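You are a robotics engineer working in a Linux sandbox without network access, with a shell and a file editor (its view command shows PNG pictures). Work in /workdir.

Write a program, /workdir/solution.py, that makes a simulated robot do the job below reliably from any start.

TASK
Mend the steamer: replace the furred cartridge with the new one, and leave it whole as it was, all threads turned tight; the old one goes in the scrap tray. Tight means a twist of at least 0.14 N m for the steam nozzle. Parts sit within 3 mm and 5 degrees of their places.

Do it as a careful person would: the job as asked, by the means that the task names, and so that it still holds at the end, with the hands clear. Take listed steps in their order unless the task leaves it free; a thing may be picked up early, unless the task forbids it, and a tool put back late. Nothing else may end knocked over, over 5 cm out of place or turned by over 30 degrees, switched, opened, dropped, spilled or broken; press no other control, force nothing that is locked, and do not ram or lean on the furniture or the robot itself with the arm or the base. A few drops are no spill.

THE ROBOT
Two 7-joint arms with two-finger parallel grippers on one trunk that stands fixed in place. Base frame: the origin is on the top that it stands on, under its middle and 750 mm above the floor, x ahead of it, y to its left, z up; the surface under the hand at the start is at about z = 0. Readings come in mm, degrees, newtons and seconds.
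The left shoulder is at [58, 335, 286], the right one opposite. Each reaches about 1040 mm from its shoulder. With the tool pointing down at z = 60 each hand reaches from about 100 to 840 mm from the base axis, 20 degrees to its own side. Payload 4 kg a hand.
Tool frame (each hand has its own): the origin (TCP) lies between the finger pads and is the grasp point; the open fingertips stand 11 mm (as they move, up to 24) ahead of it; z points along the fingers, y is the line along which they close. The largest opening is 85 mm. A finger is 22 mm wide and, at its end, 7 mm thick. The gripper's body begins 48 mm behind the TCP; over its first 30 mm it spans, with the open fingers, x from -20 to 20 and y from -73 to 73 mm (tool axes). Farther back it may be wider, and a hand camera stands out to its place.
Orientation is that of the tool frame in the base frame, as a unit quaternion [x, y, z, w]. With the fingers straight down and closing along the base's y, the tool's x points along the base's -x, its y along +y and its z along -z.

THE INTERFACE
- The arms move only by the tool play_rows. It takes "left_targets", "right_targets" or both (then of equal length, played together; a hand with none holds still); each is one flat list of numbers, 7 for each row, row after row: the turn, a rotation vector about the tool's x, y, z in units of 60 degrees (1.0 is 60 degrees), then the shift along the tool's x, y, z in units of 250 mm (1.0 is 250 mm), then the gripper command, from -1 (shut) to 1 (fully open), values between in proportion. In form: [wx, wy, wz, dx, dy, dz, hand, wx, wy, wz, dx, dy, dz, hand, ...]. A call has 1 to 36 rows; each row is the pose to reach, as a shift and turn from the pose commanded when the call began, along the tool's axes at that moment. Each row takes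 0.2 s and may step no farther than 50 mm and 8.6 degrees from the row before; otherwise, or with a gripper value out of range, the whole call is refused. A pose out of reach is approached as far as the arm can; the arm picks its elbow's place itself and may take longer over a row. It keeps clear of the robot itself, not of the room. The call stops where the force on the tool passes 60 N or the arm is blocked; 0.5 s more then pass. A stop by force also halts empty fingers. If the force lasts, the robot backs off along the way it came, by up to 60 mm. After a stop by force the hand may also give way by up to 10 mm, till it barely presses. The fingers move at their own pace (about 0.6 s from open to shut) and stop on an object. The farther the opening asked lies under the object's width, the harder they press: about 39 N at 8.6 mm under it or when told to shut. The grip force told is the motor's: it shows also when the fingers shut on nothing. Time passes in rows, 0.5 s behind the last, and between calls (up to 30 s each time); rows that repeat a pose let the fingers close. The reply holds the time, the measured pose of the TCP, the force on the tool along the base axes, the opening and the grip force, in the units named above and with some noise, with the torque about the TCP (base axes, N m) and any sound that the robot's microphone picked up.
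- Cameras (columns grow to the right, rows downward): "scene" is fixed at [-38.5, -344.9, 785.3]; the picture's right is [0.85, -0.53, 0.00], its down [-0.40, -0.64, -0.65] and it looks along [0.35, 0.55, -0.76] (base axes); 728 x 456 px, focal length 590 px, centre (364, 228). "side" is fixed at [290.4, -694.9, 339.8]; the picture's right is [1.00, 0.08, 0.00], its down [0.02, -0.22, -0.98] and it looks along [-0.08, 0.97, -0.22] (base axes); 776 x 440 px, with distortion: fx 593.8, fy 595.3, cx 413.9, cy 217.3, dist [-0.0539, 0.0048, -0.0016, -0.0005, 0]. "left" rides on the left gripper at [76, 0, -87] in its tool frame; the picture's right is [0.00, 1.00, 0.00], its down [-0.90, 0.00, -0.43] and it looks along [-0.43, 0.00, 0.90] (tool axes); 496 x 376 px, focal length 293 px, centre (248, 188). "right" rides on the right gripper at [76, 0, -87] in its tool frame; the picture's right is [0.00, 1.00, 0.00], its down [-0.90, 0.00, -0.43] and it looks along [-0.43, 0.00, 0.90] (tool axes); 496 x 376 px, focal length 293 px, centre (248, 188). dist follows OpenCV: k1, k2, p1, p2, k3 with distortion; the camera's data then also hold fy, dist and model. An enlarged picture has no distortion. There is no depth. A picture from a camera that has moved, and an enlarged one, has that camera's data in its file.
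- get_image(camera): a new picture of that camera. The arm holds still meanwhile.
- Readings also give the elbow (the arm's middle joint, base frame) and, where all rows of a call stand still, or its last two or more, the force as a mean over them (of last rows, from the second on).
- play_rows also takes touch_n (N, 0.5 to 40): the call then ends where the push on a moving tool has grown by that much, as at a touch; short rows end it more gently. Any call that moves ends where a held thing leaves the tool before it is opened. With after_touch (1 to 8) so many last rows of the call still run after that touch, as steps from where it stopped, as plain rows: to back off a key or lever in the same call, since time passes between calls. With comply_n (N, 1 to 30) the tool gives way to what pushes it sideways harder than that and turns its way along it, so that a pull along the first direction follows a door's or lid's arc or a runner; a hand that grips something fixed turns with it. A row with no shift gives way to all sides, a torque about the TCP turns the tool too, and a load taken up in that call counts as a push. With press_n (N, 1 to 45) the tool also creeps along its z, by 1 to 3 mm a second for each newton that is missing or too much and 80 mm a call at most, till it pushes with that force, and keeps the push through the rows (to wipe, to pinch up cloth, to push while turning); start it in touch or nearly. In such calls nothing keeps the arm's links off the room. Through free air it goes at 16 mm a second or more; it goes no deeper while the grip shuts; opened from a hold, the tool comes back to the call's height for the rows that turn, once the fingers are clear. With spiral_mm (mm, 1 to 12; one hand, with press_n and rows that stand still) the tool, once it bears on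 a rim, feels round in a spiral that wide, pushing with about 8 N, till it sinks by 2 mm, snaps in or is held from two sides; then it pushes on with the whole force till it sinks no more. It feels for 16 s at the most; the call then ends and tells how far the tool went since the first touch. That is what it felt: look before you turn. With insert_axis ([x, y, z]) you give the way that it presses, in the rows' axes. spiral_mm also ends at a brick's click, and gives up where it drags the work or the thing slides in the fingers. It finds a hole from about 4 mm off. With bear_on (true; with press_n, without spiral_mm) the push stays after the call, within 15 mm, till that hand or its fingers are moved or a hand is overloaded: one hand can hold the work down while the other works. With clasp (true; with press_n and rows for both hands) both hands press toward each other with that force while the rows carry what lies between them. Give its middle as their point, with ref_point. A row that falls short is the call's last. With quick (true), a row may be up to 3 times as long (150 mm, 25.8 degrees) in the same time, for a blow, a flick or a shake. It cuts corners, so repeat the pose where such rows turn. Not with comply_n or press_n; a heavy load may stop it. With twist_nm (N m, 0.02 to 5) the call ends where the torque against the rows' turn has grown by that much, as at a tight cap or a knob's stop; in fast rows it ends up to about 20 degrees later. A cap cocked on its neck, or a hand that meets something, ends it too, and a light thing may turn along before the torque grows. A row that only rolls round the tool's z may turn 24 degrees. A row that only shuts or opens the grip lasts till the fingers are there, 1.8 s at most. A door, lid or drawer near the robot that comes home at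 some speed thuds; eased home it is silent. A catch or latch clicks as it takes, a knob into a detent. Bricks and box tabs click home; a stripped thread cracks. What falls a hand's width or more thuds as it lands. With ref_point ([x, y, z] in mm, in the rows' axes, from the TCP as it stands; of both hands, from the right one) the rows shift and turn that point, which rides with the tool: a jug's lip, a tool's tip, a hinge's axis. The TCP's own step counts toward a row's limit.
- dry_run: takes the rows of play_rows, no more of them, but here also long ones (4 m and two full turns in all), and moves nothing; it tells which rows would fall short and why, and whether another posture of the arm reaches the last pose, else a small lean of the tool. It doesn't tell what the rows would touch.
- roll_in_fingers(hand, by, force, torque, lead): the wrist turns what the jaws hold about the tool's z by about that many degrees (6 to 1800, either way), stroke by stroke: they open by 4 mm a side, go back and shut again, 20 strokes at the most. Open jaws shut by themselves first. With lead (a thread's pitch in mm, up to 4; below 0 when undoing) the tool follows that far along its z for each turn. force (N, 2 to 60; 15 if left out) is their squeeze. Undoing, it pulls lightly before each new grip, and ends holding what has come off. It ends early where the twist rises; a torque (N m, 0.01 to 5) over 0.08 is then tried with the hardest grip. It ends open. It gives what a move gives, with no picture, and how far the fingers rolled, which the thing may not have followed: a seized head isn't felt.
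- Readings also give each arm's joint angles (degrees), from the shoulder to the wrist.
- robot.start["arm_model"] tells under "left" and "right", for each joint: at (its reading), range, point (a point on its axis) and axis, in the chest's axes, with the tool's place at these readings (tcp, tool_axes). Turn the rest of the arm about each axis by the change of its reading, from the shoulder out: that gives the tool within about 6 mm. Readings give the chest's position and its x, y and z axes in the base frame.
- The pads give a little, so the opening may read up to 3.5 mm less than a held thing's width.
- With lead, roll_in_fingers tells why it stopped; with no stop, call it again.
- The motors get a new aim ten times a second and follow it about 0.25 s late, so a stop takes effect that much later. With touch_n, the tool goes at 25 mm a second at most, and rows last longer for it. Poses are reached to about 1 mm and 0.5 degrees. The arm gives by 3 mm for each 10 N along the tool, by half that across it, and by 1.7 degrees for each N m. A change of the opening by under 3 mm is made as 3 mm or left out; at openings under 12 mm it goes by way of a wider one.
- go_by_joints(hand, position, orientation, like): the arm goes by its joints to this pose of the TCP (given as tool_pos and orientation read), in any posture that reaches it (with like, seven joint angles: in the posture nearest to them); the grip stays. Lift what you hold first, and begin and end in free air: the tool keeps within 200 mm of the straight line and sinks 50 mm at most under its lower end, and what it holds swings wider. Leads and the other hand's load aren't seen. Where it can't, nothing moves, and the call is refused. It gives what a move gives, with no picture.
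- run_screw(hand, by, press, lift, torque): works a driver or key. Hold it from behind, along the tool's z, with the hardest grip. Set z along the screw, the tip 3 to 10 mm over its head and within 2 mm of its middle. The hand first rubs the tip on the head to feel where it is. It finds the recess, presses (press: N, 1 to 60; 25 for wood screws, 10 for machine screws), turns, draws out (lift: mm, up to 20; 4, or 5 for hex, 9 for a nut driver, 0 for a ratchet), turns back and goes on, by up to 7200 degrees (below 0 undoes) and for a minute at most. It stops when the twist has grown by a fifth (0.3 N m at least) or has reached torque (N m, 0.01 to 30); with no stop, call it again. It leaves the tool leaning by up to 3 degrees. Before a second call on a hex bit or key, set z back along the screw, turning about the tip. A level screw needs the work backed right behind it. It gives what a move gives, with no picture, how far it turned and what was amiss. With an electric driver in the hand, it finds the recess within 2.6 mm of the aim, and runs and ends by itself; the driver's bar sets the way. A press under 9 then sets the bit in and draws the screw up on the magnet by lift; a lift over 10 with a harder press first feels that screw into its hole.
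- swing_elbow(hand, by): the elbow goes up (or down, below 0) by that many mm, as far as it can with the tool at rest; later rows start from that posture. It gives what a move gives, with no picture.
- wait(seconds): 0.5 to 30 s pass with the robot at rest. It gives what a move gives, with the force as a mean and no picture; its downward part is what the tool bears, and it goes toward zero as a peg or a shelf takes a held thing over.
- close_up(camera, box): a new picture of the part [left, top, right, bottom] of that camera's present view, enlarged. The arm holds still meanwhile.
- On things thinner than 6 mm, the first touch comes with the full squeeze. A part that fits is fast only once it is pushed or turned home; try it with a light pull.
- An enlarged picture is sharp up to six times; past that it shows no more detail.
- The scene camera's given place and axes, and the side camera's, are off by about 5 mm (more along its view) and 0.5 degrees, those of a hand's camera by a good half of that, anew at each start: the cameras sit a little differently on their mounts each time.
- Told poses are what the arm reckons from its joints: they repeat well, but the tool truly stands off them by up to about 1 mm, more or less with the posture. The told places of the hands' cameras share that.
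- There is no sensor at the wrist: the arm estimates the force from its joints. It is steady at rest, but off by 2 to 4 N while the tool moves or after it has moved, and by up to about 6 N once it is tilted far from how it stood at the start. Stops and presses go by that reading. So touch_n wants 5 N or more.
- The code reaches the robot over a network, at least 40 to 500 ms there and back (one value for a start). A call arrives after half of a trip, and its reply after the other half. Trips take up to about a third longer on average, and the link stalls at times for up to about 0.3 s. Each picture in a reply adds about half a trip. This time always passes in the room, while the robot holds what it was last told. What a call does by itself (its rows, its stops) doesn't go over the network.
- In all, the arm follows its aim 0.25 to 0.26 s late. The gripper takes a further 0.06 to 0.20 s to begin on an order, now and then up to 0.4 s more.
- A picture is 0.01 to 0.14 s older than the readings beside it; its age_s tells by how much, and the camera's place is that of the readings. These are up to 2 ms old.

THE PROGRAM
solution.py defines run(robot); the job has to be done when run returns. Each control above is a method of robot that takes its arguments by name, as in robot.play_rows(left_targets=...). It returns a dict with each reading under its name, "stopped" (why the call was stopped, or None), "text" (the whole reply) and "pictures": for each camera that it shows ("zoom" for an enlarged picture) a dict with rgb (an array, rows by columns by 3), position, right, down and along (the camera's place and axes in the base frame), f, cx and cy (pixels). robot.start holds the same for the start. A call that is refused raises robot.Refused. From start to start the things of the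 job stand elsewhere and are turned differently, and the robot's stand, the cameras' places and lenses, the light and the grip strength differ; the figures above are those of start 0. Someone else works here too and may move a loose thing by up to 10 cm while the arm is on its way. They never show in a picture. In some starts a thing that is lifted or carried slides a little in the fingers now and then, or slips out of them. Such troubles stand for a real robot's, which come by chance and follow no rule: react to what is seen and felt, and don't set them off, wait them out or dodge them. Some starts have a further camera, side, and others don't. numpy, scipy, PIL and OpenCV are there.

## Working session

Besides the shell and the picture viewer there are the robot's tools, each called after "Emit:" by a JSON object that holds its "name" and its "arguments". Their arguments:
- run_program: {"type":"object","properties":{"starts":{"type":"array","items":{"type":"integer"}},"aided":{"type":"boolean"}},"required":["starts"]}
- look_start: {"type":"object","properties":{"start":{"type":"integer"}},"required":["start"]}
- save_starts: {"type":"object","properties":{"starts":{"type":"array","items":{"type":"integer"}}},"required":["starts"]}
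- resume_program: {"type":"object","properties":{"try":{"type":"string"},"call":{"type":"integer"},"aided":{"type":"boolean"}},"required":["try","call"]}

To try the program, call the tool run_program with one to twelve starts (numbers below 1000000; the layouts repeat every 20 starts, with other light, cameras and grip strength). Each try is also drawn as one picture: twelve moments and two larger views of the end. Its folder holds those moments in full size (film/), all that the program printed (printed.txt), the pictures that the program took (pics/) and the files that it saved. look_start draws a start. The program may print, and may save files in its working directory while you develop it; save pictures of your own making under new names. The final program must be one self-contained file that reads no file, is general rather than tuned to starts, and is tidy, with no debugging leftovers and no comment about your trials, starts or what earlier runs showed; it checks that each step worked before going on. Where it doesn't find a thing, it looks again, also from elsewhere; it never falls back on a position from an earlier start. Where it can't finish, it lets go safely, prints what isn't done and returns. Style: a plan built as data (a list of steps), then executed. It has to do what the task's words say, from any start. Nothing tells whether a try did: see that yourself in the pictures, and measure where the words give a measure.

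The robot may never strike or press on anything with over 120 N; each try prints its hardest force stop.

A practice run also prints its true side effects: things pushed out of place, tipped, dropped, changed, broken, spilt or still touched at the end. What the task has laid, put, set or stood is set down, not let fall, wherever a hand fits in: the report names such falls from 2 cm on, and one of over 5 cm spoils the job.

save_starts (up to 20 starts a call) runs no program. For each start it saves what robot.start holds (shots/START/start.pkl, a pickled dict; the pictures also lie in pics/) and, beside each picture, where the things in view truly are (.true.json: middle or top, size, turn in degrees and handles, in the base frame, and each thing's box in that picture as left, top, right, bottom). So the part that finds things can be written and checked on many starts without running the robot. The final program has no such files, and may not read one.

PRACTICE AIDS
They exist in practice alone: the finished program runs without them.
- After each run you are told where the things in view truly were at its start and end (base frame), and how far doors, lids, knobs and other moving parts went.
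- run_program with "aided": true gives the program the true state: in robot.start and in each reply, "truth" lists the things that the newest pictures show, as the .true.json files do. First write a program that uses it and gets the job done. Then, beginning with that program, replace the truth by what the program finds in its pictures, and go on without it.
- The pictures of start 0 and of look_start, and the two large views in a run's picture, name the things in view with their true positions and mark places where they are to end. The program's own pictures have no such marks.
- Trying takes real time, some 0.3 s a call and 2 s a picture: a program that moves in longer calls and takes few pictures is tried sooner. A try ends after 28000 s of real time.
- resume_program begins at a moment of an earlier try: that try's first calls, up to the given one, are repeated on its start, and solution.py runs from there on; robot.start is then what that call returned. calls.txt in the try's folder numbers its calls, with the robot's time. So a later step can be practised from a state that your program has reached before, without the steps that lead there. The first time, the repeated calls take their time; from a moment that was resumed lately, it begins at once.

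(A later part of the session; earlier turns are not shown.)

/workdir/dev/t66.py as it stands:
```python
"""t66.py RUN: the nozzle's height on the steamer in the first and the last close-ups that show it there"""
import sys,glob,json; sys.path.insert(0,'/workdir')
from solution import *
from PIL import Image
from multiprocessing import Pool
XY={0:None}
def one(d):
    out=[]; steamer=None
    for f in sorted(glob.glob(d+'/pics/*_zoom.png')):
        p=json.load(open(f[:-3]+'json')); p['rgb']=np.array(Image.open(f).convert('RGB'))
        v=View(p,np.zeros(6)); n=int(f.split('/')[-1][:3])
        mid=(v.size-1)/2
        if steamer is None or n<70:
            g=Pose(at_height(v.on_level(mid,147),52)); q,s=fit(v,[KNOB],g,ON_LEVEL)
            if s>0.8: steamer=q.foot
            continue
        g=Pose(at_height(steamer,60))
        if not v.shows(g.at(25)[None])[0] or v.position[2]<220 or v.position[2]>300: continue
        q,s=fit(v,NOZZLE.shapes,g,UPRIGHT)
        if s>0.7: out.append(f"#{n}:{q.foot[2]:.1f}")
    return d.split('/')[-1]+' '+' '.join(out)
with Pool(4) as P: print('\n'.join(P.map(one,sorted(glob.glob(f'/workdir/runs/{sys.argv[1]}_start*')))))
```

```bash
cd /workdir && cat dev/p5_job.py
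```

```text
# ---------------------------------------------------------------- the job

HOVER = 70.0
LOW_THINGS = 110.0  # the height that is allowed for whatever else stands among the parts
STROKE = 176.0
YAWS = range(-165, 181, 15)
SURE = 0.55         # quality of a fit, for a part where it is expected
FAINT = 0.38        # for one in the shade of the hand that is about to shut on it
CONVINCING = 0.68   # and for one anywhere else
NEAR_SEAT = 20.0    # of the nozzle's turn; from here on it is felt home
TIGHT = 0.14        # N m, the least twist that the nozzle has to bear
HARD_STOP = 0.7     # N m, the rise of the torque reading at which turning ends
DOUBT = 0.3         # cost of each mm by which a hand enters space that was not seen empty
DOME_LANE = (230.0, 400.0)  # of x; the carried dome keeps off the robot and the table's far side
REST = np.array([330.0, 620.0, 380.0])
MEETINGS = np.array([[380.0, 110.0, 215.0], [330.0, 100.0, 260.0]])
DOME_MEETINGS = np.array([[370.0, -50.0, 360.0], [400.0, 0.0, 400.0]])
LOOKOUTS = [(335, 20, 415, 0, 22), (300, 165, 350, 0, 20), (340, -170, 380, -15, 20),
            (250, 100, 340, -180, 10), (280, -150, 340, -180, 10), (420, -380, 360, -90, 10),
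            (400, -380, 400, 90, -10), (180, -620, 400, 30, -10), (510, -220, 400, -180, -10),
            (200, 180, 400, -30, 0)]    # x, y, z, yaw and pitch of the right hand


class Choice(namedtuple("Choice", "cost arm position axes opening")):
    """A pose that a hand might take."""

    def like(self, other):
        return (self.arm is other.arm and np.linalg.norm(self.position - other.position) < 20
                and np.linalg.norm(turn_between(self.axes, other.axes)) < 20)


class Job:
    """What is known of the table, and the steps that work on it."""

    def __init__(self, robot):
        self.link = Link(robot)
        self.arm, self.idle = Arm(self.link, "right"), Arm(self.link, "left")
        self.poses = {}     # of the parts that are in no hand, as last seen
        self.mounted = [BASE, OLD, NOZZLE, DOME]
        self.facing = None  # the bearing of the dome's holes before it was taken off
        self.tray = None
        self.table = TableMap()
        self.spoilt = []    # poses in which a hand has met something unforeseen, or seen amiss

    # ---- moving among the things

    def bodies(self, without=None):
        """Points on each of the things whose place is known."""
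        bodies = [pose.place(part.surface) for part, pose in self.poses.items()
                  if part is not without]
        if self.tray is not None:
            rim = np.linspace(self.tray, np.roll(self.tray, 1, axis=0), 30).reshape(-1, 3)
            bodies.append(np.vstack([rim - drop * UP for drop in (0, 10, 20)]))
        return bodies

    def obstacles(self, without=None):
        column = circles([(48, z) for z in range(0, 260, 12)], 32)
        columns = [at_height(arm.shoulder, 0) + column for arm in (self.arm, self.idle)]
        return np.vstack(self.bodies(without) + columns)

    def safe_height(self, *all_axes):
        tops = [pose.place(part.surface)[:, 2].max() for part, pose in self.poses.items()]
        hang = max(self.arm.hang(axes) for axes in (*all_axes, tool_axes(0)))
        return max([LOW_THINGS, *tops]) + 14 + hang

    def rise(self, *all_axes):
        arm = self.arm
        height = self.safe_height(arm.axes, *all_axes)
        if arm.position[2] < height - 4:
            arm.move(at_height(arm.position, height), step=15)

    def travel(self, position, axes):
        """Goes up, across over everything, and down to a pose."""
        arm = self.arm
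        height = self.safe_height(arm.axes, axes)
        if apart(position, arm.position) > 8 or np.linalg.norm(turn_between(arm.axes, axes)) > 8:
            self.rise(axes)
            arm.move(at_height(position, max(height, position[2])), axes, step=25)
        elif position[2] < arm.position[2]:
            arm.move(at_height(position, max(position[2], min(height, arm.position[2]))), axes)
        else:
            arm.move(position, axes)
        if apart(position, arm.position) > 12 or (
                arm.position[2] > position[2] + 0.5 and not arm.feel(position)):
            self.spoilt.append((position, axes))
            raise Trouble(f"something is in the way of the {arm.name} arm")

    def rate(self, arm, options, opening, without=None):
        """Those (cost, position, axes) options that leave a hand room, at their full cost."""
        points = self.obstacles(without)
        for cost, position, axes in options:
            roll = abs(wrapped(yaw_and_lean(axes)[0] - arm.easy_yaw(position)))
            room = clearance(position, axes, opening, points)
            tried = sum(np.linalg.norm(np.cross(position - place, way[:, 2])) < 15
                        and angle_between(axes[:, 1], way[:, 1]) < 25 for place, way in self.spoilt)
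            if roll < 150 and room > 1:
                cost += 0.1 * max(roll - 100, 0) + 15 * tried - min(room, 14)
                yield Choice(cost, arm, position, axes, opening)

    def choose(self, choices, purpose):
        """The cheapest choice that its arm can reach, which then is the arm at work."""
        failed = []
        for choice in sorted(choices, key=lambda entry: entry.cost):
            if len(failed) < 90 and not any(choice.like(other) for other in failed):
                if choice.arm is not self.arm:
                    self.change_arms()
                height = self.safe_height(self.arm.axes, choice.axes)
                if self.arm.reaches(choice.position, choice.axes, height, HOVER):
                    return choice
                failed.append(choice)
        raise Trouble(f"there is no way to {purpose}")

    def rest(self, arm):
        """Takes an arm out to its side, above all things, and there brings its elbow up."""
        position = REST * [1, arm.side, 1]
        axes = tool_axes(arm.easy_yaw(position))
        if arm.position[2] < 320:
            arm.move(at_height(arm.position, 330))
        if np.linalg.norm(arm.position - position) > 5:
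            arm.move(position, axes)
        like = [-arm.side * bearing_of(position - arm.shoulder), 10, 0, 85, 0, 85, 0]
        for _ in range(4):
            if np.abs(arm.read("joint angles") - like).max() > 50:
                with contextlib.suppress(Trouble):
                    arm.go_by_joints(position, axes, like)

    def change_arms(self):
        self.rest(self.arm)
        self.arm, self.idle = self.idle, self.arm

    def suit_arm_to(self, place):
        """Changes arms if the other one reaches a place with more ease."""
        if self.idle.strain(place) < self.arm.strain(place):
            if self.arm.held:
                self.set_aside(self.arm.held)
            self.change_arms()

    # ---- seeing

    def look(self, points=None, margin=15.0):
        view = self.arm.look(points, margin)
        if self.arm.held:
            view.block(self.arm.held_pose().place(self.arm.held.surface * 1.03))
        return view

    def note(self, part, pose):
        """Keeps a part's pose; a part of the steamer tells where all of it is."""
        if part in self.mounted:
            for other in self.mounted:
                z = self.poses[other].foot[2] if other in self.poses else other.seat_z
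                self.poses[other] = Pose(at_height(pose.foot, z))
        elif (part in CARTRIDGES and pose.tilt < 25 and pose.foot[2] < NECK_Z - 6
              and apart(pose.at(part.length), self.poses[BASE].foot) < 9):
            self.mounted.append(part)
            self.poses[part] = Pose(at_height(self.poses[BASE].foot, pose.foot[2]))
        else:
            self.poses[part] = pose

    def levels(self, part):
        if part in self.mounted:
            return [self.poses[part].foot[2] if part in self.poses else part.seat_z]
        return [0.0, PLATE_Z, part.seat_z]

    def sight(self, part, guess=None, sure=SURE):
        """Measures a part near a guess, by a close look. Returns whether it is there."""
        expected, guess = guess is None, guess or self.poses[part]
        loose = part not in self.mounted
        view = self.look(guess.place(NECK.points if part is BASE else part.surface))
        if part is BASE and len(self.mounted) > 1:
            view.block(guess.place(circles([(18.5, NECK_Z), (18.5, 98)])))
        freedom = ANY_WAY if loose else ON_LEVEL if self.arm.calibrated else UPRIGHT
        pose, quality = fit(view, part.shapes, guess, freedom)
        if quality < 0.8:
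            pose, quality = best([(pose, quality), spot(view, part, self.levels(part), freedom)])
        expected &= apart(pose.at(part.middle), guess.at(part.middle)) < 12
        lowest = pose.place(part.surface)[:, 2].min()
        if quality < (sure if expected else CONVINCING) or not -12 < lowest < 140:
            return False
        if loose and lowest < 0:    # an outline taken too narrow seems farther off than it is
            ray = view.position - pose.at(part.middle)
            pose = Pose(pose.foot - lowest * ray / ray[2], pose.axis)
        way_up = UP if part is OLD and abs(pose.axis[2]) > 0.5 else guess.axis
        if part in CARTRIDGES and pose.axis @ way_up < 0:
            pose = pose.flipped(part.length)
        if part is NEW:
            pose = stripes_down(view, pose)
        if part is DOME and not loose:
            self.facing = DOME_HOLES.bearing(view, pose) or self.facing
        if pose.tilt < 9 and part is not DOME:
            pose = Pose(pose.at(0.85 * part.length) - 0.85 * part.length * UP)
        elif pose.tilt > 171:
            pose = Pose(pose.foot, -UP)
        self.note(part, pose)
        return True

    def lookouts(self):
        """Takes the hand at work from lookout to lookout, and gives the view from each."""
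        mirror = -self.arm.side
        for x, y, z, yaw, pitch in LOOKOUTS:
            lean = turn(mirror * yaw * UP) @ [0, pitch, 0]
            self.arm.move(np.array([x, mirror * y, z], float), tool_axes(mirror * yaw, lean))
            yield self.look()

    def search(self, found_in, what):
        """Looks from here and then from each lookout, till found_in likes a view."""
        self.rise()
        if not found_in(self.look()) and not any(map(found_in, self.lookouts())):
            if not self.arm.held:
                self.change_arms()      # so that the next attempt looks from the other side
            raise Trouble(f"the {what} is nowhere to be seen")

    def part_in(self, view, part):
        """Takes a close look at each place where the view may show the part."""
        tried = []
        for guess in guesses(view, part, self.levels(part), part not in self.mounted):
            pixel = view.project(guess.at(part.middle))
            if len(tried) < 4 and all(np.linalg.norm(pixel - other) > 15 for other in tried):
                tried.append(pixel)
                if self.sight(part, guess):
                    return True
        return False

    def find(self, part):
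        def shows_part(view):
            self.tray_in(view)      # what has moved the part may have moved the tray too
            return self.part_in(view, part)

        self.search(shows_part, part.name)

    def known(self, part):
        """The pose of a part, which is searched for if there is none."""
        if part not in self.poses:
            self.find(part)
        return self.poses[part]

    def tray_in(self, view):
        rim = spot_tray(view)
        self.tray = self.tray if rim is None else rim
        return rim is not None

    def turning(self, angle):
        """The cost of turning the hand; the dome is to face the way that it did."""
        return abs(angle) / (1 if self.arm.held is DOME else 15)

    def viewpoints(self, place):
        """The (cost, position, axes) from which the camera sees a place past what is held."""
        arm, height = self.arm, max(self.safe_height(), 165)
        yaw = arm.yaw if arm.held is DOME else arm.easy_yaw(place)
        asides = {None: [(0, 0), (0, 90), (0, -90)], DOME: [(0, 165), (0, -165)]}
        for off, aside in itertools.product(YAWS, asides.get(arm.held, [(45, 0)])):
            axes = tool_axes(yaw + off)
            position = at_height(place - axes[:, :2] @ aside, height)
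            cost = self.turning(off) + abs(aside[1]) / 30 + apart(position, arm.position) / 200
            if arm.held is DOME:
                cost += 3 * abs(position[0] - np.clip(position[0], *DOME_LANE))
            yield cost, position, axes

    def sight_from(self, position, axes, part):
        """Measures a part from a pose. If it does not show there, finds it and returns False."""
        self.travel(position, axes)
        if self.sight(part):
            return True
        self.spoilt.append((position, axes))
        self.find(part)
        return False

    def visit(self, part):
        """Measures a part from close by."""
        for _ in range(3):
            before = self.known(part).at(part.middle)
            choice = self.choose(self.rate(self.arm, self.viewpoints(before), self.arm.opening),
                                 f"get near the {part.name}")
            if (self.sight_from(choice.position, choice.axes, part)
                    and apart(before, self.poses[part].at(part.middle)) < 15):
                return
        raise Trouble(f"the {part.name} does not stay where it was seen")

    def measure_steamer(self):
        """Visits the part by which the steamer is best seen as it now is."""
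        self.visit(next((part for part in (DOME, NOZZLE) if part in self.mounted), BASE))

    def calibrate(self, hand):
        """Finds how the camera sits on a hand, by views of the dome's knob from several sides."""
        if self.arm.name != hand:
            self.change_arms()
        self.measure_steamer()
        arm, pose, sightings = self.arm, self.poses[DOME], []
        low = pose.at(DOME.length)[2] + 18
        yaw = arm.easy_yaw(pose.foot)
        for roll, aside, up in [(-88, 0, HOVER), (-88, 0, 0), (88, 0, 0), (88, 40, HOVER)]:
            axes = tool_axes(yaw + roll)
            arm.move(at_height(pose.foot - aside * axes[:, 0], low + up), axes)
            view = arm.look(pose.place(KNOB.points))
            seen, quality = fit(view, [KNOB], pose, UPRIGHT, reaches=(9, 5, 2.5, 1.2, 1))
            if quality < SURE:
                raise Trouble("the dome's knob is no longer in view")
            sightings.append((view, seen.at(KNOB.middle)))
        mount, middle, miss = camera_mount(sightings, pose.at(KNOB.middle)[2])
        if miss > 1.0:
            raise Trouble("the views of the steamer do not agree")
        arm.mount, arm.calibrated = mount, True
        self.note(DOME, Pose(middle))

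    # ---- taking hold

    def top_grasps(self, part, pose, yaw):
        """The ways to take a part by its top, best at a yaw."""
        slants = (0,) if part in self.mounted else (0, 18, -18, 33, -33)
        for off, slant in itertools.product(YAWS, slants):
< truncated lines 311-527 >
...* UP, step=2)
        return self.arm.measured()[0][2] - position[2]

    def release(self):
        """Opens the fingers and lifts them clear."""
        arm, part = self.arm, self.arm.held
        self.poses[part] = arm.held_pose()
        arm.let_go()
        arm.move(arm.position - HOVER * arm.axes[:, 2], step=15)

    def set_down(self, places):
        """Sets the held part down on that one of the (cost, place) pairs which suits best."""
        arm, part = self.arm, self.arm.held
        arm.measure_hold()
        options = [(cost + self.turning(off), *self.carrying(place, arm.yaw + off))
                   for cost, place in places for off in YAWS]
        opening = opening_for(arm.read("grip_width"))
        _, _, position, axes, _ = self.choose(self.rate(arm, self.wary(options, opening), opening),
                                              f"set down the {part.name}")
        place = at_height(arm.hold.moved(position, axes).at(part.length / 2), places[0][1][2])
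        self.travel(at_height(position, self.safe_height(axes)), axes)
        arm.measure_hold()
        if self.lower_onto(place, arm.yaw, above=20) > 8:
            self.spoilt.append((position, axes))
            raise Trouble(f"the {part.name} met something above its place")
        self.release()

    def bare_places(self, part, margin=0.0):
        """(cost, place) pairs on the bare table, near the steamer and out of the way."""
        places = np.array([(x, y, 0.0) for x in range(170, 480, 10) for y in range(-420, 430, 10)])
        reach = np.linalg.norm((places - self.arm.shoulder)[:, :2], axis=1)
        places = places[(reach > 265) & (reach < 620)]
        known = cKDTree(self.obstacles()[:, :2]).query(places[:, :2])[0]
        for other, pose in self.poses.items():
            keep_off = other.radius + (90 if other in CARTRIDGES else 0)
            distance = np.linalg.norm((places - pose.foot)[:, :2], axis=1)
            known = np.minimum(known, distance - keep_off)
        for place, _ in self.spoilt:
            known = np.minimum(known, np.linalg.norm((places - place)[:, :2], axis=1) + 10)
        for tolerance in TableMap.TOLERANCES:
            room = np.minimum(self.table.room(places, tolerance) + 8, known) - part.radius - margin
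            cost = np.linalg.norm(places - self.poses[BASE].foot, axis=1) - 2 * np.minimum(room, 45)
            order = [index for index in np.argsort(cost) if room[index] > 18]
            if order:
                return [((cost[index] - cost.min()) / 20, places[index]) for index in order[:40:8]]
        return []

    # ---- the steps

    def survey(self):
        views = []
        for view in itertools.islice(self.lookouts(), 3):
            views.append(view)
            if NEW not in self.poses:
                self.part_in(view, NEW)
            if self.tray is None:
                self.tray_in(view)
        self.known(NEW)
        if self.tray is None:
            self.search(self.tray_in, "scrap tray")
        for view in views:
            self.table.add(view, self.bodies())

    def set_aside(self, part):
        self.pick_up(part)
        self.set_down(self.bare_places(part))
        if not self.sight(part) or self.poses[part].tilt > 8:
            raise Trouble(f"the {part.name} does not stand where it was put")

    def wind(self, part, angle, **options):
        """Turns the gripped nozzle on its thread. Returns False if a twist ended that."""
        arm, before = self.arm, self.arm.axes
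        free = arm.roll(angle, THREAD_LEAD * angle * UP, **options)
        rise = THREAD_LEAD * (angle if free else -turn_between(before, arm.axes)[2])
        self.poses[part] = Pose(self.poses[part].at(rise))
        return free

    def grip_anew(self, part, angle, first_place):
        """Opens after a stroke, rolls back, and shuts over the axis that the hand went round."""
        arm = self.arm
        middle = (first_place + arm.measured()[0]) / 2
        arm.let_go()
        arm.roll(angle, at_height(middle - arm.position, 0))
        arm.shut_on(part)

    def unscrew(self, part):
        self.grasp(part, roll=-STROKE / 2)
        arm = self.arm
        for stroke in range(12):
            first_place = arm.measured()[0]
            self.wind(part, STROKE, step=15 if stroke else 8)
            if self.poses[part].foot[2] > NOZZLE_LOOSE_Z:
                self.poses[part] = Pose(at_height(self.poses[part].foot, NOZZLE_LOOSE_Z))
                hold, start = self.poses[part].seen_from(*arm.measured()), arm.position
                if arm.move(start + 10 * UP, step=1, touch_n=TOUCH):
                    self.take(part)
                    arm.hold = hold
                    return
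                arm.move(start)
            self.grip_anew(part, -STROKE, first_place)
        raise Trouble(f"the {part.name} does not come off")

    def scrap(self, part):
        self.suit_arm_to(self.tray.mean(0))
        self.pick_up(part)
        arm = self.arm
        for _ in range(3):
            before = self.tray.mean(0)
            axes = tool_axes(arm.easy_yaw(before))
            self.travel(at_height(before - 50 * axes[:, 0], self.safe_height(axes)), axes)
            self.search(self.tray_in, "scrap tray")
            if apart(before, self.tray.mean(0)) < 20:
                break
        middle = at_height(self.tray.mean(0), TRAY_FLOOR_Z)
        self.set_down([(0, middle), *((3, middle + 15 * level(way)) for way in range(0, 360, 60))])
        if not self.lies_in_tray(part):
            raise Trouble(f"the {part.name} is not in the tray")

    def lies_in_tray(self, part):
        self.visit(part)
        self.search(self.tray_in, "scrap tray")
        middle = self.poses[part].at(part.middle)
        rim = self.tray[:, :2].astype(np.float32)
        return cv2.pointPolygonTest(rim, middle[:2].tolist(), True) > 10 and middle[2] < 55

    def inspect_tray(self, part):
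        self.suit_arm_to(self.tray.mean(0))
        if self.arm.held or not self.lies_in_tray(part):
            self.scrap(part)

    def over_steamer(self, part, z):
        """Brings the part, held truly, to the steamer. Returns where its foot goes, and the yaw."""
        for _ in range(3):
            self.pick_up(part)
            yaw = self.arm.yaw
            if self.arm.holds_truly():
                self.measure_steamer()
                self.arm.measure_hold()
            if self.arm.holds_truly():
                return at_height(self.poses[BASE].foot, z), yaw if part is DOME else self.arm.yaw
            self.set_aside(part)
        raise Trouble(f"the {part.name} sits askew in the fingers")

    def insert(self, part):
        if part is not self.arm.held:
            self.known(part)
        if part not in self.mounted:
            foot, yaw = self.over_steamer(part, part.seat_z)
            arm, depth = self.arm, NECK_Z - part.seat_z
            if self.lower_onto(foot, yaw, above=depth + 10) > depth - 6:
                arm.bear(30, spiral_mm=4)
            if arm.held_pose().foot[2] > NECK_Z - 6:
                raise Trouble(f"the {part.name} does not go into the neck")
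            arm.bear(30)
            self.release()
            self.mounted.append(part)
            self.poses[part] = Pose(foot)
        for force in (35, 45):
            self.measure_steamer()
            proud = self.press(part, force)
            if proud < -5:
                self.mounted.remove(part)
                del self.poses[part]
                raise Trouble(f"the {part.name} is not in the neck")
            if proud < 2:
                return
        raise Trouble(f"the {part.name} does not go home")

    def press(self, part, force):
        """Pushes on a part with the shut fingers. Returns how far over its seat it then is."""
        arm, reach = self.arm, part.length + fingertips(0)
        top = at_height(self.poses[part].foot, part.seat_z + reach)
        self.travel(top + 45 * UP, tool_axes(arm.yaw))
        arm.grip(0.0)
        if not arm.feel(top - 12 * UP, step=2):
            arm.bear(force)
        proud = arm.position[2] - top[2]
        arm.move(top + 45 * UP, step=10)
        arm.grip(opening_for(part.width))
        arm.reckon(anew=True)
        return proud

    def misturn(self, view, pose):
        """How far the dome is turned from the way that it faced, or 0 if that does not show."""
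        bearing = DOME_HOLES.bearing(view, fit(view, DOME.shapes, pose, ANY_WAY)[0])
        return wrapped(2 * (bearing - self.facing)) / 2 if bearing and self.facing else 0.0

    def face_as_before(self, place, yaw):
        """Brings the held dome to a place. Returns the yaw at which it faces as it did."""
        arm = self.arm
        for _ in range(4):
            if abs(wrapped(yaw - arm.easy_yaw(place))) > 150:
                yaw += 180
            self.travel(*self.carrying(place, yaw))
            arm.measure_hold()
            pose = arm.held_pose()
            off = self.misturn(arm.look(pose.place(DOME.surface)), pose)
            yaw = arm.yaw - off
            if abs(off) < 3:
                return yaw
        raise Trouble("the dome does not turn with the hand")

    def put_on(self, part, z, above):
        """Sets a part on the steamer, lets it settle, and sees that it sits as it should."""
        foot, yaw = self.over_steamer(part, z)
        if part is DOME:
            yaw = self.face_as_before(foot + (above + 5) * UP, yaw)
        short = self.lower_onto(foot, yaw, above)
        if short > 7:
            raise Trouble(f"the {part.name} does not go down on the steamer")
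        if part is DOME:
            self.arm.bear(25)
        self.release()
        view = self.look(Pose(foot).place(part.surface))
        pose, quality = fit(view, part.shapes, Pose(foot), ON_LEVEL)
        if quality < SURE or apart(pose.foot, foot) > 2.5:
            raise Trouble(f"the {part.name} sits askew")
        if part is DOME and abs(self.misturn(view, pose)) > 4:
            raise Trouble("the dome does not face the way that it did")
        self.mounted.append(part)
        self.poses[part] = Pose(foot)

    def screw_on(self, part):
        if part not in self.mounted:
            self.put_on(part, NOZZLE_LOOSE_Z, above=40)
        self.grasp(part, roll=STROKE / 2)
        arm, tight = self.arm, self.run_down(part)
        arm.let_go()
        arm.move(arm.position + HOVER * UP, step=15)
        seat = Pose(at_height(self.poses[part].foot, part.seat_z))
        view = self.look(seat.place(part.surface))
        pose, quality = best(fit(view, part.shapes, Pose(seat.at(up)), UPRIGHT) for up in (0, 6))
        proud = pose.foot[2] - part.seat_z if quality > SURE else 0
        self.poses[part] = Pose(seat.at(proud if proud > 4 else 0))
        if proud > 4:
            self.unscrew(part)
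            raise Trouble(f"the {part.name} has not gone down its thread")
        if not tight:
            raise Trouble(f"the {part.name} is not tight")

    def turn_left(self, part):
        """The angle that the nozzle has yet to turn to its seat, by count."""
        return (self.poses[part].foot[2] - part.seat_z) / THREAD_LEAD

    def run_down(self, part):
        """Screws the gripped nozzle down, stroke by stroke. Returns whether it got tight."""
        free = True
        while self.turn_left(part) > -150:
            first_place, before = self.arm.measured()[0], self.turn_left(part)
            if free and before > NEAR_SEAT + 5:
                free = self.wind(part, -min(STROKE, before - NEAR_SEAT), step=8, twist_nm=0.5)
            elif self.tighten(part) > TIGHT * (3 if before > -45 else 2):
                return True
            else:
                free = True
            self.grip_anew(part, before - self.turn_left(part), first_place)
        return False

    def tighten(self, part):
        """Turns on degree by degree and lets go. Returns the twist that the nozzle then bore.

        The torque reading drifts while the arm moves, so the twist is its fall as the hand opens.
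        """
        arm, slack = self.arm, self.arm.twist()
        for _ in range(15):
            if arm.twist() < slack + HARD_STOP:
                self.wind(part, -1.0, step=0.5)
        wound = arm.twist()
        arm.let_go()
        return wound - arm.twist()

    def press_on(self, part):
        if part not in self.mounted:
            self.link.sounds.clear()
            self.put_on(part, part.seat_z, above=15)
        for force in (25, 35, 45, None):
            if any("snap" in sound or "click" in sound for sound in self.link.sounds):
                return
            if force:
                self.press(part, force)
        raise Trouble(f"the {part.name} does not snap home")

    def withdraw(self):
        self.rest(self.arm)
        self.rest(self.idle)

    # ---- when a step goes wrong

    def recover(self):
        """Draws the hands back from whatever they touch; what is held stays held."""
        for arm in (self.idle, self.arm):
            if not arm.held and arm.opening < 50:
                arm.grip(max(opening_for(arm.read("grip_width")), 56))
            if arm.position[2] < 300:
                arm.move(arm.position - 50 * arm.axes[:, 2], step=10)
            if arm is self.idle:
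                self.rest(arm)

    def give_up(self):
        """Sets down what is held and takes the hands away."""
        if self.arm.held:
            self.set_down(self.bare_places(self.arm.held))
        self.rest(self.arm)


Step = namedtuple("Step", "name action arguments", defaults=[()])

PLAN = [
    Step("take the arms out to the sides", Job.withdraw),
    Step("true up the left camera", Job.calibrate, ["left"]),
    Step("true up the right camera", Job.calibrate, ["right"]),
    Step("look over the table", Job.survey),
    Step("set the dome aside", Job.set_aside, [DOME]),
    Step("unscrew the nozzle", Job.unscrew, [NOZZLE]),
    Step("set the nozzle aside", Job.set_aside, [NOZZLE]),
    Step("put the old cartridge in the scrap tray", Job.scrap, [OLD]),
    Step("push the new cartridge home", Job.insert, [NEW]),
    Step("screw the nozzle on tight", Job.screw_on, [NOZZLE]),
    Step("press the dome on", Job.press_on, [DOME]),
    Step("see that the old cartridge is still in the tray", Job.inspect_tray, [OLD]),
    Step("take the hands away", Job.withdraw),
]
ATTEMPTS = 10


def attempt(name, action, *arguments):
    try:
        action(*arguments)
    except Exception as trouble:
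        print(f"{name}: {trouble}")
        return False
    return True


def run(robot):
    job = Job(robot)
    for number, step in enumerate(PLAN):
        for _ in range(ATTEMPTS):
            if attempt(step.name, step.action, job, *step.arguments):
                break
            attempt("draw back", job.recover)
        else:
            attempt("let go", job.give_up)
            print("Not done:", "; ".join(left.name for left in PLAN[number:]))
            return
    print("The steamer is mended.")
```

```bash
cd /workdir && sed -n 305,530p dev/p5_job.py
```

```text
    # ---- taking hold

    def top_grasps(self, part, pose, yaw):
        """The ways to take a part by its top, best at a yaw."""
        slants = (0,) if part in self.mounted else (0, 18, -18, 33, -33)
        for off, slant in itertools.product(YAWS, slants):
            axes = tool_axes(yaw + off, swing(UP, pose.axis)) @ turn([0, slant, 0])
            cost = (abs(off) / 60 + abs(slant) / (8 if pose.tilt > 12 else 2)
                    + angle_between(axes[:, 2], -UP) / 10)
            yield cost, pose.at(part.grip_at - 12) - (12 + abs(slant) / 9) * axes[:, 2], axes

    @staticmethod
    def side_grasps(part, pose):
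        """The ways to take a part that does not stand across it, near its foot."""
        across = unit(-UP + pose.axis[2] * pose.axis + 1e-3 * level(0))
        rounds, leans = range(-30, 31, 15), (0, 15, 30)
        if pose.tilt > 130:
            rounds, leans = range(0, 360, 20), (30, 45, 60)
        heights = (10,) if part is NOZZLE else (20, 14)
        for about, lean, sign, height, depth in itertools.product(
                rounds, leans, (1, -1), heights, (12, 9)):
            straight = turn(about * pose.axis) @ across
            closing = unit(np.cross(straight, pose.axis))
            fingers = turn(lean * closing) @ straight
            cost = (angle_between(fingers, -UP) / 8 + (sign < 0)
                    + (heights[0] - height + 12 - depth) / 3)
            yield cost, pose.at(height) - depth * fingers, finger_axes(fingers, sign * closing)

    @staticmethod
    def end_grasps(part, pose):
        """The ways to take a lying part by its two ends, only to lay it down elsewhere."""
        if abs(pose.tilt - 90) < 25:
            for sign, about in itertools.product((1, -1), range(-48, 49, 12)):
                fingers = turn(about * pose.axis) @ unit(-UP + pose.axis[2] * pose.axis)
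                position = pose.at(part.length / 2) - (6 + abs(about) / 16) * fingers
                yield 12 + abs(about) / 12, position, finger_axes(fingers, sign * pose.axis)

    @staticmethod
    def rim_grasps(part, pose, side):
        """The ways to pinch the dome's wall at the rim, with the camera looking into the bowl."""
        for about, lean in itertools.product(range(0, 360, 10), (10, 20, 30)):
            wall = axes_round(pose.axis) @ turn(about * UP) @ turn([15, 0, 0])
            axes = finger_axes(wall[:, 2], side * wall[:, 1]) @ turn([0, lean, 0])
            position = pose.foot + (part.radius - DOME_WALL / 2) * wall[:, 1] - 14 * axes[:, 2]
            yield angle_between(axes[:, 2], -UP) / 8, position, axes

    def bowl_up(self, part):
        return part is DOME and self.poses[part].tilt > 90

    def wary(self, options, opening):
        """The options, each dearer for how far the hand goes where something may stand."""
        hand = hand_corners(opening)
        for cost, position, axes in options:
            points = position + hand @ axes.T
            doubt = self.table.doubt(points[points[:, 2] < LOW_THINGS + 15]).max(initial=0)
            touches = sum(apart(position, place) < 80 for place, _ in self.spoilt)
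            yield cost + DOUBT * (1 + touches) * doubt, position, axes

    def grasps(self, arm, part, roll):
        """All choices by which an arm might take a part."""
        pose, opening = self.poses[part], opening_for(part.width)
        if self.bowl_up(part):
            narrow = opening_for(DOME_WALL)
            kinds = [(self.wary(self.rim_grasps(part, pose, arm.side), narrow), narrow)]
        elif pose.tilt < 35 or part is DOME:
            kinds = [(self.top_grasps(part, pose, arm.easy_yaw(pose.foot) + roll), opening)]
        else:
            wide = opening_for(part.length)
            kinds = [(self.wary(self.side_grasps(part, pose), opening), opening),
                     (self.wary(self.end_grasps(part, pose), wide), wide)]
        extra = 10 * (arm is self.idle) + arm.strain(pose.foot) / 20
        return [choice._replace(cost=choice.cost + extra)
                for options, width in kinds for choice in self.rate(arm, options, width, part)]

    def line_up(self, part, roll):
        """Brings an open hand to hover over a part. Returns the pose in which to shut it."""
        for slack in range(9, 19, 2):
            self.suit_arm_to(self.known(part).foot)
            if apart(self.arm.position, self.poses[part].foot) > 120 and not self.bowl_up(part):
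                self.visit(self.seen_by(part))
            before, viewpoint = self.poses[part], (self.arm.position, self.arm.axes)
            choices = self.grasps(self.arm, part, roll) + self.grasps(self.idle, part, roll)
            try:
                _, arm, position, axes, arm.opening = self.choose(choices, f"take the {part.name}")
            except Trouble:
                if part not in self.mounted:
                    self.spoilt.append(viewpoint)
                    del self.poses[part]
                raise
            if not self.sight_from(position - HOVER * axes[:, 2], axes, self.seen_by(part)):
                continue
            after = self.poses[part]
            if after.near(before, part.middle, 9, slack):
                rotation = turn(swing(before.axis, after.axis))
                return after.foot + rotation @ (position - before.foot), rotation @ axes
        raise Trouble(f"the {part.name} does not stay where it was seen")

    def seen_by(self, part):
        """A cartridge in the steamer is found by the neck round it."""
        return BASE if part in self.mounted and part in CARTRIDGES else part

    def grasp(self, part, roll=0.0):
        """Shuts a hand on a part where it is."""
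        position, axes = self.line_up(part, roll)
        arm, before = self.arm, self.poses[part]
        arm.move(position - HOVER * axes[:, 2], axes)
        self.spoilt.append((position, axes))    # till the grasp has worked
        if not arm.feel(position):
            raise Trouble(f"the fingers met something on their way to the {part.name}")
        if not self.sight(self.seen_by(part), sure=FAINT):
            raise Trouble(f"the {part.name} is not between the fingers")
        after = self.poses[part]
        shift = at_height(after.at(part.grip_at) - before.at(part.grip_at), 0)
        if np.linalg.norm(shift) > 12 or angle_between(after.axis, before.axis) > 30:
            raise Trouble(f"the {part.name} has been moved")
        if part in self.mounted:
            arm.move(position + shift, axes)
        if self.bowl_up(part):
            arm.shut_on(part, DOME_WALL, over=5)
        elif abs(axes[:, 1] @ before.axis) > 0.8:
            arm.shut_on(part, part.length, over=3)
        else:
            arm.shut_on(part)
        self.spoilt.pop()

    def take(self, part):
        """From here on the grasped part rides with the hand."""
        arm = self.arm
        arm.held, arm.hold = part, self.poses.pop(part).seen_from(*arm.measured())
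        if part in self.mounted:
            self.mounted.remove(part)

    def lift(self, part):
        """Draws a grasped part out of its place, and puts it back if more comes along."""
        arm, pose, mounted = self.arm, self.poses[part], list(self.mounted)
        start, away = arm.position, unit(UP + pose.axis) if pose.tilt < 45 else UP
        self.take(part)
        if arm.holds_by_ends():
            away = -arm.axes[:, 2]
        arm.move(start + 16 * away, step=2)
        arm.move(start + 60 * away, step=4)
        if arm.read("contact_force")[2] < -15:
            arm.feel(start, step=2)
            self.release()
            self.mounted, self.poses[part] = mounted, pose
            raise Trouble(f"the {part.name} is stuck")
        self.rise()

    def pick_up(self, part):
        """Leaves a part in the hand at work, held by its top and clear of all else."""
        if self.arm.held is not part:
            self.grasp(part)
            self.lift(part)
        if self.arm.holds_by_ends():
            self.set_down(self.bare_places(part, margin=35))
            self.grasp(part)
            self.lift(part)
        if self.arm.holds_by_ends():
            raise Trouble(f"the {part.name} can only be had by its ends")
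        if self.arm.holds_across():
            self.hand_over(part)

    def offers(self):
        """Poses in which the hand at work might offer the other one the top of what it holds."""
        hold, side, dome = self.arm.hold, self.idle.side, self.arm.held is DOME
        slope = np.radians(angle_between(hold.axis, -UP) / 2)
        for meeting, bearing in itertools.product(DOME_MEETINGS if dome else MEETINGS,
                                                  (90, 120, 60, 145)):
            across, up = np.sin(slope) * level(side * bearing), np.cos(slope) * UP
            if dome:    # it has to hang under the pinch, or else it swings round in it
                pairs = [across + 0.15 * UP, -UP], [hold.axis, unit(hold.foot)]
            else:
                pairs = [across + up, across - up], [hold.axis, UP]
            yield meeting * [1, side, 1], Rotation.align_vectors(*pairs)[0].as_matrix()

    def hand_over(self, part):
        """The other hand takes a part, held across or by its rim, by its top."""
        giver, taker = self.arm, self.idle
        giver.measure_hold()
        for position, axes in self.offers():
            taken = self.end_on(part, giver.hold.moved(position, axes))
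            if giver.reaches(position, axes, 0, 0) and taker.reaches(*taken, 0, HOVER):
                break
        else:
            raise Trouble("the hands cannot meet")
        self.travel(position, axes)
        position, axes = self.end_on(part, giver.held_pose())
        taker.opening = opening_for(part.width)
        taker.move(position - HOVER * axes[:, 2], axes)
        giver.measure_hold(taker if part is DOME else None)
        position, axes = self.end_on(part, giver.held_pose())
        taker.move(position - 45 * axes[:, 2], axes)
        if not taker.feel(position):
            raise Trouble("the hands met too soon")
        taker.shut_on(part)
        taker.held, taker.hold = part, giver.held_pose().seen_from(*taker.measured())
        giver.let_go()
        self.arm, self.idle = taker, giver
        giver.move(giver.position - (70 + part.radius / 2) * giver.axes[:, 2], step=15)
        self.rest(giver)

    @staticmethod
    def end_on(part, pose):
        """The grasp from the top on a part that the other hand holds near its foot."""
        closing = unit(np.cross(pose.axis, UP))
        return pose.at(max(part.grip_at, part.length - 3)), finger_axes(-pose.axis, closing)

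    # ---- setting down

    def carrying(self, place, yaw):
        """The tool's pose with the held part standing on a place, or lying if held across."""
        arm, axes = self.arm, tool_axes(yaw)
        if arm.holds_across():
            lowest = (arm.hold.place(arm.held.surface) @ axes[2]).min()
            return place - at_height(axes @ arm.hold.at(arm.held.length / 2), lowest), axes
        axes = turn(swing(axes @ arm.hold.axis, UP)) @ axes
        return place - axes @ arm.hold.foot, axes

    def lower_onto(self, place, yaw, above):
        """Lowers the held part toward a place. Returns how far short of it the part stops."""
        position, axes = self.carrying(place, yaw)
        self.travel(position + above * UP, axes)
        self.arm.feel(position - 8 * UP, step=2)
        return self.arm.measured()[0][2] - position[2]

    def release(self):
```

```bash
cd /workdir && ls runs | tail -30 && python3 dev/t66.py 051 && python3 dev/t66.py 052
```

```text
049_start9606
050_start0
050_start1
050_start13
050_start16
050_start19
050_start4
050_start6
050_start9
051_start11010
051_start11111
051_start11212
051_start11313
051_start11414
051_start11515
051_start11616
051_start11717
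051_start11818
051_start11919
052_start10000
052_start10101
052_start10202
052_start10303
052_start10404
052_start10505
052_start10606
052_start10707
052_start10808
052_start10909
053_start10505
051_start11010 #90:56.9 #94:57.4 #260:67.1 #263:67.1 #348:59.3
051_start11111 #92:56.7 #95:56.4 #251:64.4 #254:64.3 #327:56.1
051_start11212 #89:54.8 #93:54.8 #294:66.5 #297:66.4 #361:58.9
051_start11313 #95:56.0 #99:56.1 #256:63.5 #260:63.4 #327:55.7
051_start11414 #95:65.0 #98:65.0 #281:64.5 #284:64.7 #351:56.6
051_start11515 #94:64.1 #98:63.7 #249:71.9 #252:72.1 #319:63.2
051_start11616 #96:63.6 #99:64.0 #261:66.2 #264:66.4 #330:58.6
051_start11717 #94:56.4 #97:56.4 #247:64.3 #250:64.2 #317:55.9
051_start11818 #95:64.0 #98:63.8 #273:68.0 #277:68.3 #347:60.6
051_start11919 #97:56.1 #101:56.1 #267:70.2 #270:70.5 #335:62.4
052_start10000 #87:60.3 #90:60.0 #241:68.2 #244:67.8 #308:60.1
052_start10101 #93:58.4 #97:58.0 #267:62.9 #270:62.5 #334:55.6
052_start10202 #93:61.2 #97:60.8 #245:68.8 #248:68.9 #318:61.3
052_start10303 #93:60.5 #96:60.4 #272:66.0 #275:66.3 #341:58.1
052_start10404 #95:63.4 #98:63.4 #279:70.9 #282:71.4 #347:64.0
052_start10505 #94:57.0 #97:56.9 #256:64.6 #259:64.7 #324:57.2
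052_start10606 #93:60.9 #97:59.8 #275:69.7 #279:69.3 #347:61.9
052_start10707 #96:61.4 #100:61.3 #285:69.2 #288:69.0 #353:61.4
052_start10808 #93:55.3 #97:55.5 #260:68.5 #264:68.2 #329:60.2
052_start10909 #95:58.4 #98:58.2 #255:66.0 #258:66.3 #322:58.0
```

```bash
cd /workdir && sed -n 78,126p runs/052_start10606/calls.txt | cut -c1-260; cat /tmp/probe.py; cat runs/052_start10606/printed.txt | head -40
```

```text
78 118.8 s dry_run
79 121.8 s play_rows
80 121.8 s close_up
81 122.7 s play_rows
82 126.0 s play_rows
83 126.1 s close_up
84 126.9 s play_rows
85 128.6 s play_rows
86 133.4 s play_rows
87 134.2 s play_rows
88 135.2 s play_rows
89 137.9 s play_rows
90 139.6 s play_rows
91 142.6 s play_rows
92 143.9 s play_rows
93 146.9 s play_rows
94 148.6 s play_rows
95 151.6 s play_rows
96 153.0 s play_rows
97 156.1 s play_rows
98 157.9 s play_rows
99 161.0 s play_rows
100 162.6 s play_rows
101 165.7 s play_rows
102 167.3 s play_rows
103 170.4 s play_rows
104 171.4 s play_rows
105 174.3 s play_rows
106 176.0 s play_rows
107 179.1 s play_rows
108 181.6 s play_rows
109 181.7 s close_up
110 182.5 s dry_run
111 183.9 s play_rows
112 185.9 s play_rows
113 185.9 s close_up
114 186.8 s play_rows
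115 191.6 s play_rows
116 194.7 s play_rows
117 196.5 s play_rows
118 197.7 s play_rows
119 199.2 s play_rows
120 199.3 s close_up
121 199.6 s dry_run
122 200.8 s play_rows
123 203.4 s play_rows
124 203.4 s close_up
125 203.7 s dry_run
126 204.9 s play_rows
def run(robot):
    print("\n".join(l for l in robot.start["text"].split("\n") if not l.startswith(("left_", "chest", "left j")))[:700])
    robot.get_image(camera="scene")
The steamer is mended.
```

```bash
cd /workdir && cat dev/p4_arm.py
```

```text
# ---------------------------------------------------------------- the arms

FULL_OPENING = 85.0
PLAY = 11.0                     # between an open finger and the part that it is to take
TOUCH = 10.0
EASY_REACH = (270.0, 700.0)     # from the shoulder, as seen from above
HAND_BODY = np.array([[[-20, -73, -100], [20, 73, -48]],      # links
                      [[-46, -46, -320], [46, 46, -95]],      # wrist
                      [[40, -25, -120], [107, 25, -76]],      # camera
                      [[-62, -20, -120], [-38, 20, -78]],     # box opposite the camera
                      [[40, -30, -200], [85, 30, -160]]], float)


class Trouble(Exception):
    """Something is not as it should be; the step begins afresh."""


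def fingertips(opening):
    """How far the fingertips stand ahead of the grasp point."""
    return np.interp(opening, [0, 34, 54, FULL_OPENING], [24, 22.7, 19.6, 11])


def opening_for(width):
    return min(width + 2 * PLAY, FULL_OPENING)


def finger_boxes(opening, stroke=0.0):
    """The fingers and their way inward as boxes in the tool frame, each given by two corners."""
    half, tip = opening / 2, fingertips(opening)
    finger = np.array([[[-11, half - stroke, tip - 16], [11, half + 8, tip]],
                       [[-12, half, tip - 46], [12, half + 14, tip - 16]],
                       [[-20, half, tip - 75], [20, half + 33, tip - 46]]])
    return np.concatenate([finger, np.sort(finger * [1, -1, 1], axis=1)])


def hand_boxes(opening):
    return np.concatenate([finger_boxes(opening, stroke=PLAY), HAND_BODY])


def hand_corners(opening):
    return np.vstack([corners(box) for box in hand_boxes(opening)])


def clearance(position, axes, opening, points):
    """How near a hand in this pose comes to the points or the table."""
    boxes = hand_boxes(opening)
    local = (points[np.linalg.norm(points - position, axis=1) < 330] - position) @ axes
    gaps = np.maximum(np.maximum(boxes[:, :1] - local, local - boxes[:, 1:]), 0)
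    lowest = position[2] + (boxes * axes[2]).min(1).sum(1).min()
    return min(np.linalg.norm(gaps, axis=-1).min(initial=100.0), 2 * (lowest - 4))


class Link:
    """The robot, its latest readings and the sounds that it has heard."""

    def __init__(self, robot):
        self.robot, self.reading, self.sounds = robot, robot.start, []

    def call(self, control, **arguments):
        try:
            reply = getattr(self.robot, control)(**arguments)
        except self.robot.Refused as refusal:
            raise Trouble(f"{control} was refused: {refusal}") from refusal
        if "left_tool_pos" in reply:
            self.reading = reply
        self.sounds += re.findall(r"heard: (.*)", reply["text"])
        return reply


class Arm:
    """One arm: the pose it was last told, its camera and what it holds."""

    def __init__(self, link, name):
        self.link, self.name, self.side = link, name, 1 if name == "left" else -1
        joints = np.array(link.robot.start["arm_model"][name]["point"])
        self.shoulder = joints[1] + link.reading["chest position"]
        self.position, self.axes = self.measured()
        self.readings = 1   # how many readings the told pose is reckoned from
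        self.opening = FULL_OPENING
        self.held, self.hold, self.gripped = None, None, 0.0
        self.mount, self.calibrated = np.zeros(6), False
        self.plain = View(link.robot.start["pictures"][name], self.mount)
        self.camera_at = self.axes.T @ (self.plain.position - self.position)
        self.camera_axes = self.axes.T @ self.plain.axes

    def read(self, name):
        return np.array(self.link.reading[f"{self.name}_{name}"], float)

    def measured(self):
        return self.read("tool_pos"), Rotation.from_quat(self.read("orientation")).as_matrix()

    @property
    def yaw(self):
        return yaw_and_lean(self.axes)[0]

    def easy_yaw(self, position):
        """The yaw at which the last joint is in the middle of its range."""
        return bearing_of(position - self.shoulder) + 180

    def strain(self, position):
        """How far a place lies outside the ring in which the arm works with ease."""
        reach = apart(position, self.shoulder)
        return abs(reach - np.clip(reach, *EASY_REACH))

    def hang(self, axes):
        """How far the fingers, or what they hold, reach below the grasp point."""
        points = [hand_corners(0), hand_corners(FULL_OPENING)]
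        if self.held:
            points.append(self.hold.place(self.held.surface))
        return -(np.vstack(points) @ axes[2]).min()

    def way(self, start, end, shares):
        """Points on the line between two places, which bows out where it passes the shoulder."""
        points = start + np.outer(shares, end - start)
        outward = (points - self.shoulder) * [1, 1, 0]
        reach = np.linalg.norm(outward, axis=1, keepdims=True)
        least = min(reach[0, 0], reach[-1, 0], 340) - 3
        return points + outward * np.maximum(least / reach - 1, 0)

    def path(self, start, position, axes, step, turn_step):
        """Poses from a start to a pose, turning the way that the last joint has room for."""
        (yaw, lean), (end_yaw, end_lean) = yaw_and_lean(start[1]), yaw_and_lean(axes)
        change = wrapped(end_yaw - yaw)
        roll = change - self.side * self.read("joint angles")[6] - wrapped(
            self.easy_yaw(position) - self.easy_yaw(self.position))
        if abs(roll) > 180 and abs(change) > 0.1:
            change -= 360 * np.sign(roll)
        legs = np.diff(self.way(start[0], position, np.linspace(0, 1, 41)), axis=0)
        count = int(1 + max(len(legs) * np.linalg.norm(legs, axis=1).max() / step,
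                            (abs(change) + np.linalg.norm(end_lean - lean)) / turn_step) - 1e-6)
        shares = np.linspace(0, 1, max(count, 1) + 1)
        return [(point, tool_axes(yaw + share * change, lean + share * (end_lean - lean)))
                for share, point in zip(shares, self.way(start[0], position, shares))][1:]

    def rows(self, poses):
        rows, last = [], np.zeros(3)
        for position, axes in poses:
            vector = turn_between(self.axes, axes)
            if vector @ last < 0 and np.linalg.norm(last) > 90:
                vector -= 360 * unit(vector)
            shift = self.axes.T @ (position - self.position)
            rows += [*vector / 60, *shift / 250, 2 * self.opening / FULL_OPENING - 1]
            last = vector
        return {f"{self.name}_targets": [float(value) for value in rows]}

    def reaches(self, position, axes, height, back):
        """Whether the arm can go across at a height and come to a pose along the tool's axis."""
        hover = position - back * axes[:, 2]
        start = (at_height(self.position, max(self.position[2], height)), self.axes)
        across = self.path(start, at_height(hover, max(hover[2], height)), axes, 80, 30)
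        rows = self.rows([start, *across, (hover, axes), (position, axes)])
        return "fall short" not in self.link.call("dry_run", **rows)["text"]

    def play(self, poses, **options):
        """Plays the poses as rows. Returns False if a touch or a twist ended them early."""
        size = 36 if np.linalg.norm(turn_between(self.axes, poses[0][1])) < 4.5 else 21
        for first in range(0, len(poses), size):
            chunk = poses[first:first + size]
            reply = self.link.call("play_rows", **self.rows(chunk), **options)
            self.position, self.axes = chunk[-1]
            short = "out of reach" in reply["text"]
            if reply["stopped"] or short or "press_n" in options:
                self.reckon(anew=True)
            elif (len(chunk) > 2 and (self.opening or self.held)
                  and np.linalg.norm(self.read("contact_force")) < 8):
                self.reckon(anew=np.linalg.norm(self.measured()[0] - self.position) > 3)
            if self.held and self.read("grip_width") < max(self.gripped - 10, 2):
                part, self.held = self.held, None
                raise Trouble(f"the {part.name} has slipped out of the fingers")
            if reply["stopped"] and not options:
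                raise Trouble(f"the {self.name} arm was stopped: {reply['stopped']}")
            if reply["stopped"] or short:
                return False
        return True

    def reckon(self, anew):
        """Keeps the told pose a running mean of the readings, which wander round it."""
        position, axes = self.measured()
        self.readings = 1 if anew else min(self.readings + 1, 6)
        self.position = self.position + (position - self.position) / self.readings
        self.axes = self.axes @ turn(turn_between(self.axes, axes) / self.readings)

    def move(self, position, axes=None, step=30.0, **options):
        axes = self.axes if axes is None else axes
        poses = self.path((self.position, self.axes), position, axes, step, 8.0)
        return self.play(poses, **options)

    def go_by_joints(self, position, axes, like):
        self.link.call("go_by_joints", hand=self.name, like=like, position=position.tolist(),
                       orientation=Rotation.from_matrix(axes).as_quat().tolist())
        self.reckon(anew=True)

    def feel(self, position, step=5.0):
        """Goes straight to a place unless it meets something. Returns whether it got there.

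        The force reading drifts, so a touch counts only if it comes again at once.
        """
        while not self.move(position, step=step, touch_n=TOUCH):
            touched = self.position
            probe = touched + unit(position - touched) * min(7, np.linalg.norm(position - touched))
            if not self.move(probe, step=1.0, touch_n=TOUCH):
                return False
        return True

    def bear(self, force, **options):
        """Pushes along the tool's axis with a force, till the tool sinks no more."""
        for _ in range(8):
            before = self.position
            self.play([(self.position, self.axes)] * 10, press_n=force, **options)
            if options or (self.position - before) @ self.axes[:, 2] < 0.5:
                return

    def roll(self, angle, shift, step=22.0, **options):
        """Turns the tool about its own axis, anticlockwise as seen from behind it."""
        shares = np.linspace(0, 1, int(np.ceil(abs(angle) / step)) + 1)[1:]
        return self.play([(self.position + share * shift, self.axes @ turn(-share * angle * UP))
                          for share in shares], **options)

    def twist(self):
        """The torque against a clockwise turn, as seen from above."""
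        return self.read("wrist_torque")[2]

    def grip(self, opening):
        self.opening = opening
        self.play([(self.position, self.axes)])

    def shut_on(self, part, width=None, over=1.8):
        self.grip(0.0)
        self.gripped = self.read("grip_width")
        if not -5 < self.gripped - (width or part.width) < over:
            raise Trouble(f"the fingers shut to {self.gripped:.0f} mm, not on the {part.name}")

    def let_go(self):
        self.held = None
        self.grip(opening_for(self.read("grip_width")))

    def look(self, points=None, margin=15.0):
        """A picture from the hand's camera, enlarged round the points if there are any."""
        if points is None:
            picture = self.link.call("get_image", camera=self.name)["pictures"][self.name]
        else:
            box = self.box_round(points, margin)
            picture = self.link.call("close_up", camera=self.name, box=box)["pictures"]["zoom"]
        view = View(picture, self.mount)
        position, axes = self.measured()
        for box in finger_boxes(self.read("grip_width")):
            view.block(position + corners(box + [[-1], [1]]) @ axes.T)
        return view

    def box_round(self, points, margin):
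        position, axes = self.measured()
        plain = self.plain
        plain.position, plain.axes = position + axes @ self.camera_at, axes @ self.camera_axes
        pixels = np.clip(plain.project(points), 0, plain.size)
        span = np.ptp(pixels, axis=0) + 2 * margin * plain.scale(points.mean(0))
        size = plain.size * np.clip((span / plain.size).max(), 1 / 6, 1)
        corner = np.clip((pixels.min(0) + pixels.max(0) - size) / 2, 0, plain.size - size)
        return [int(value) for value in (*corner, *(corner + size))]

    def held_pose(self):
        return self.hold.moved(*self.measured())

    def holds_by_ends(self):
        return abs(self.hold.axis[1]) > 0.8

    def holds_across(self):
        return angle_between(self.hold.axis, -UP) > 45

    def holds_truly(self):
        """Whether the held part lies along the tool's axis."""
        at_pads = self.hold.at(self.held.grip_at - 12)
        return angle_between(self.hold.axis, -UP) < 12 and abs(at_pads[0]) < 4

    def measure_hold(self, other_arm=None):
        """Sees how the held part sits in the fingers, since it may have slid."""
        part, pose = self.held, self.held_pose()
        view = (other_arm or self).look(pose.place(part.surface))
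        found, quality = fit(view, part.shapes, pose, leeway((0.1, 1, 5), (0.2,) * 3, self.axes))
        for slide, slant in itertools.product((0, 8, 16), (0, 8, -8, 18, -18)):
            if quality < 0.85:
                rotation = turn(slant * self.axes[:, 1])
                start = pose.moved(self.position - rotation @ self.position, rotation)
                start.foot += slide * self.axes[:, 2]
                other = fit(view, part.shapes, start, leeway((5, 1, 5), (1, 6, 1), self.axes))
                if other[1] > quality + 0.1:
                    found, quality = other
        if quality > 0.4:
            self.hold = found.seen_from(*self.measured())
```

```bash
cd /workdir && cp /tmp/probe.py solution.py && echo probe in place
```

```text
probe in place
```

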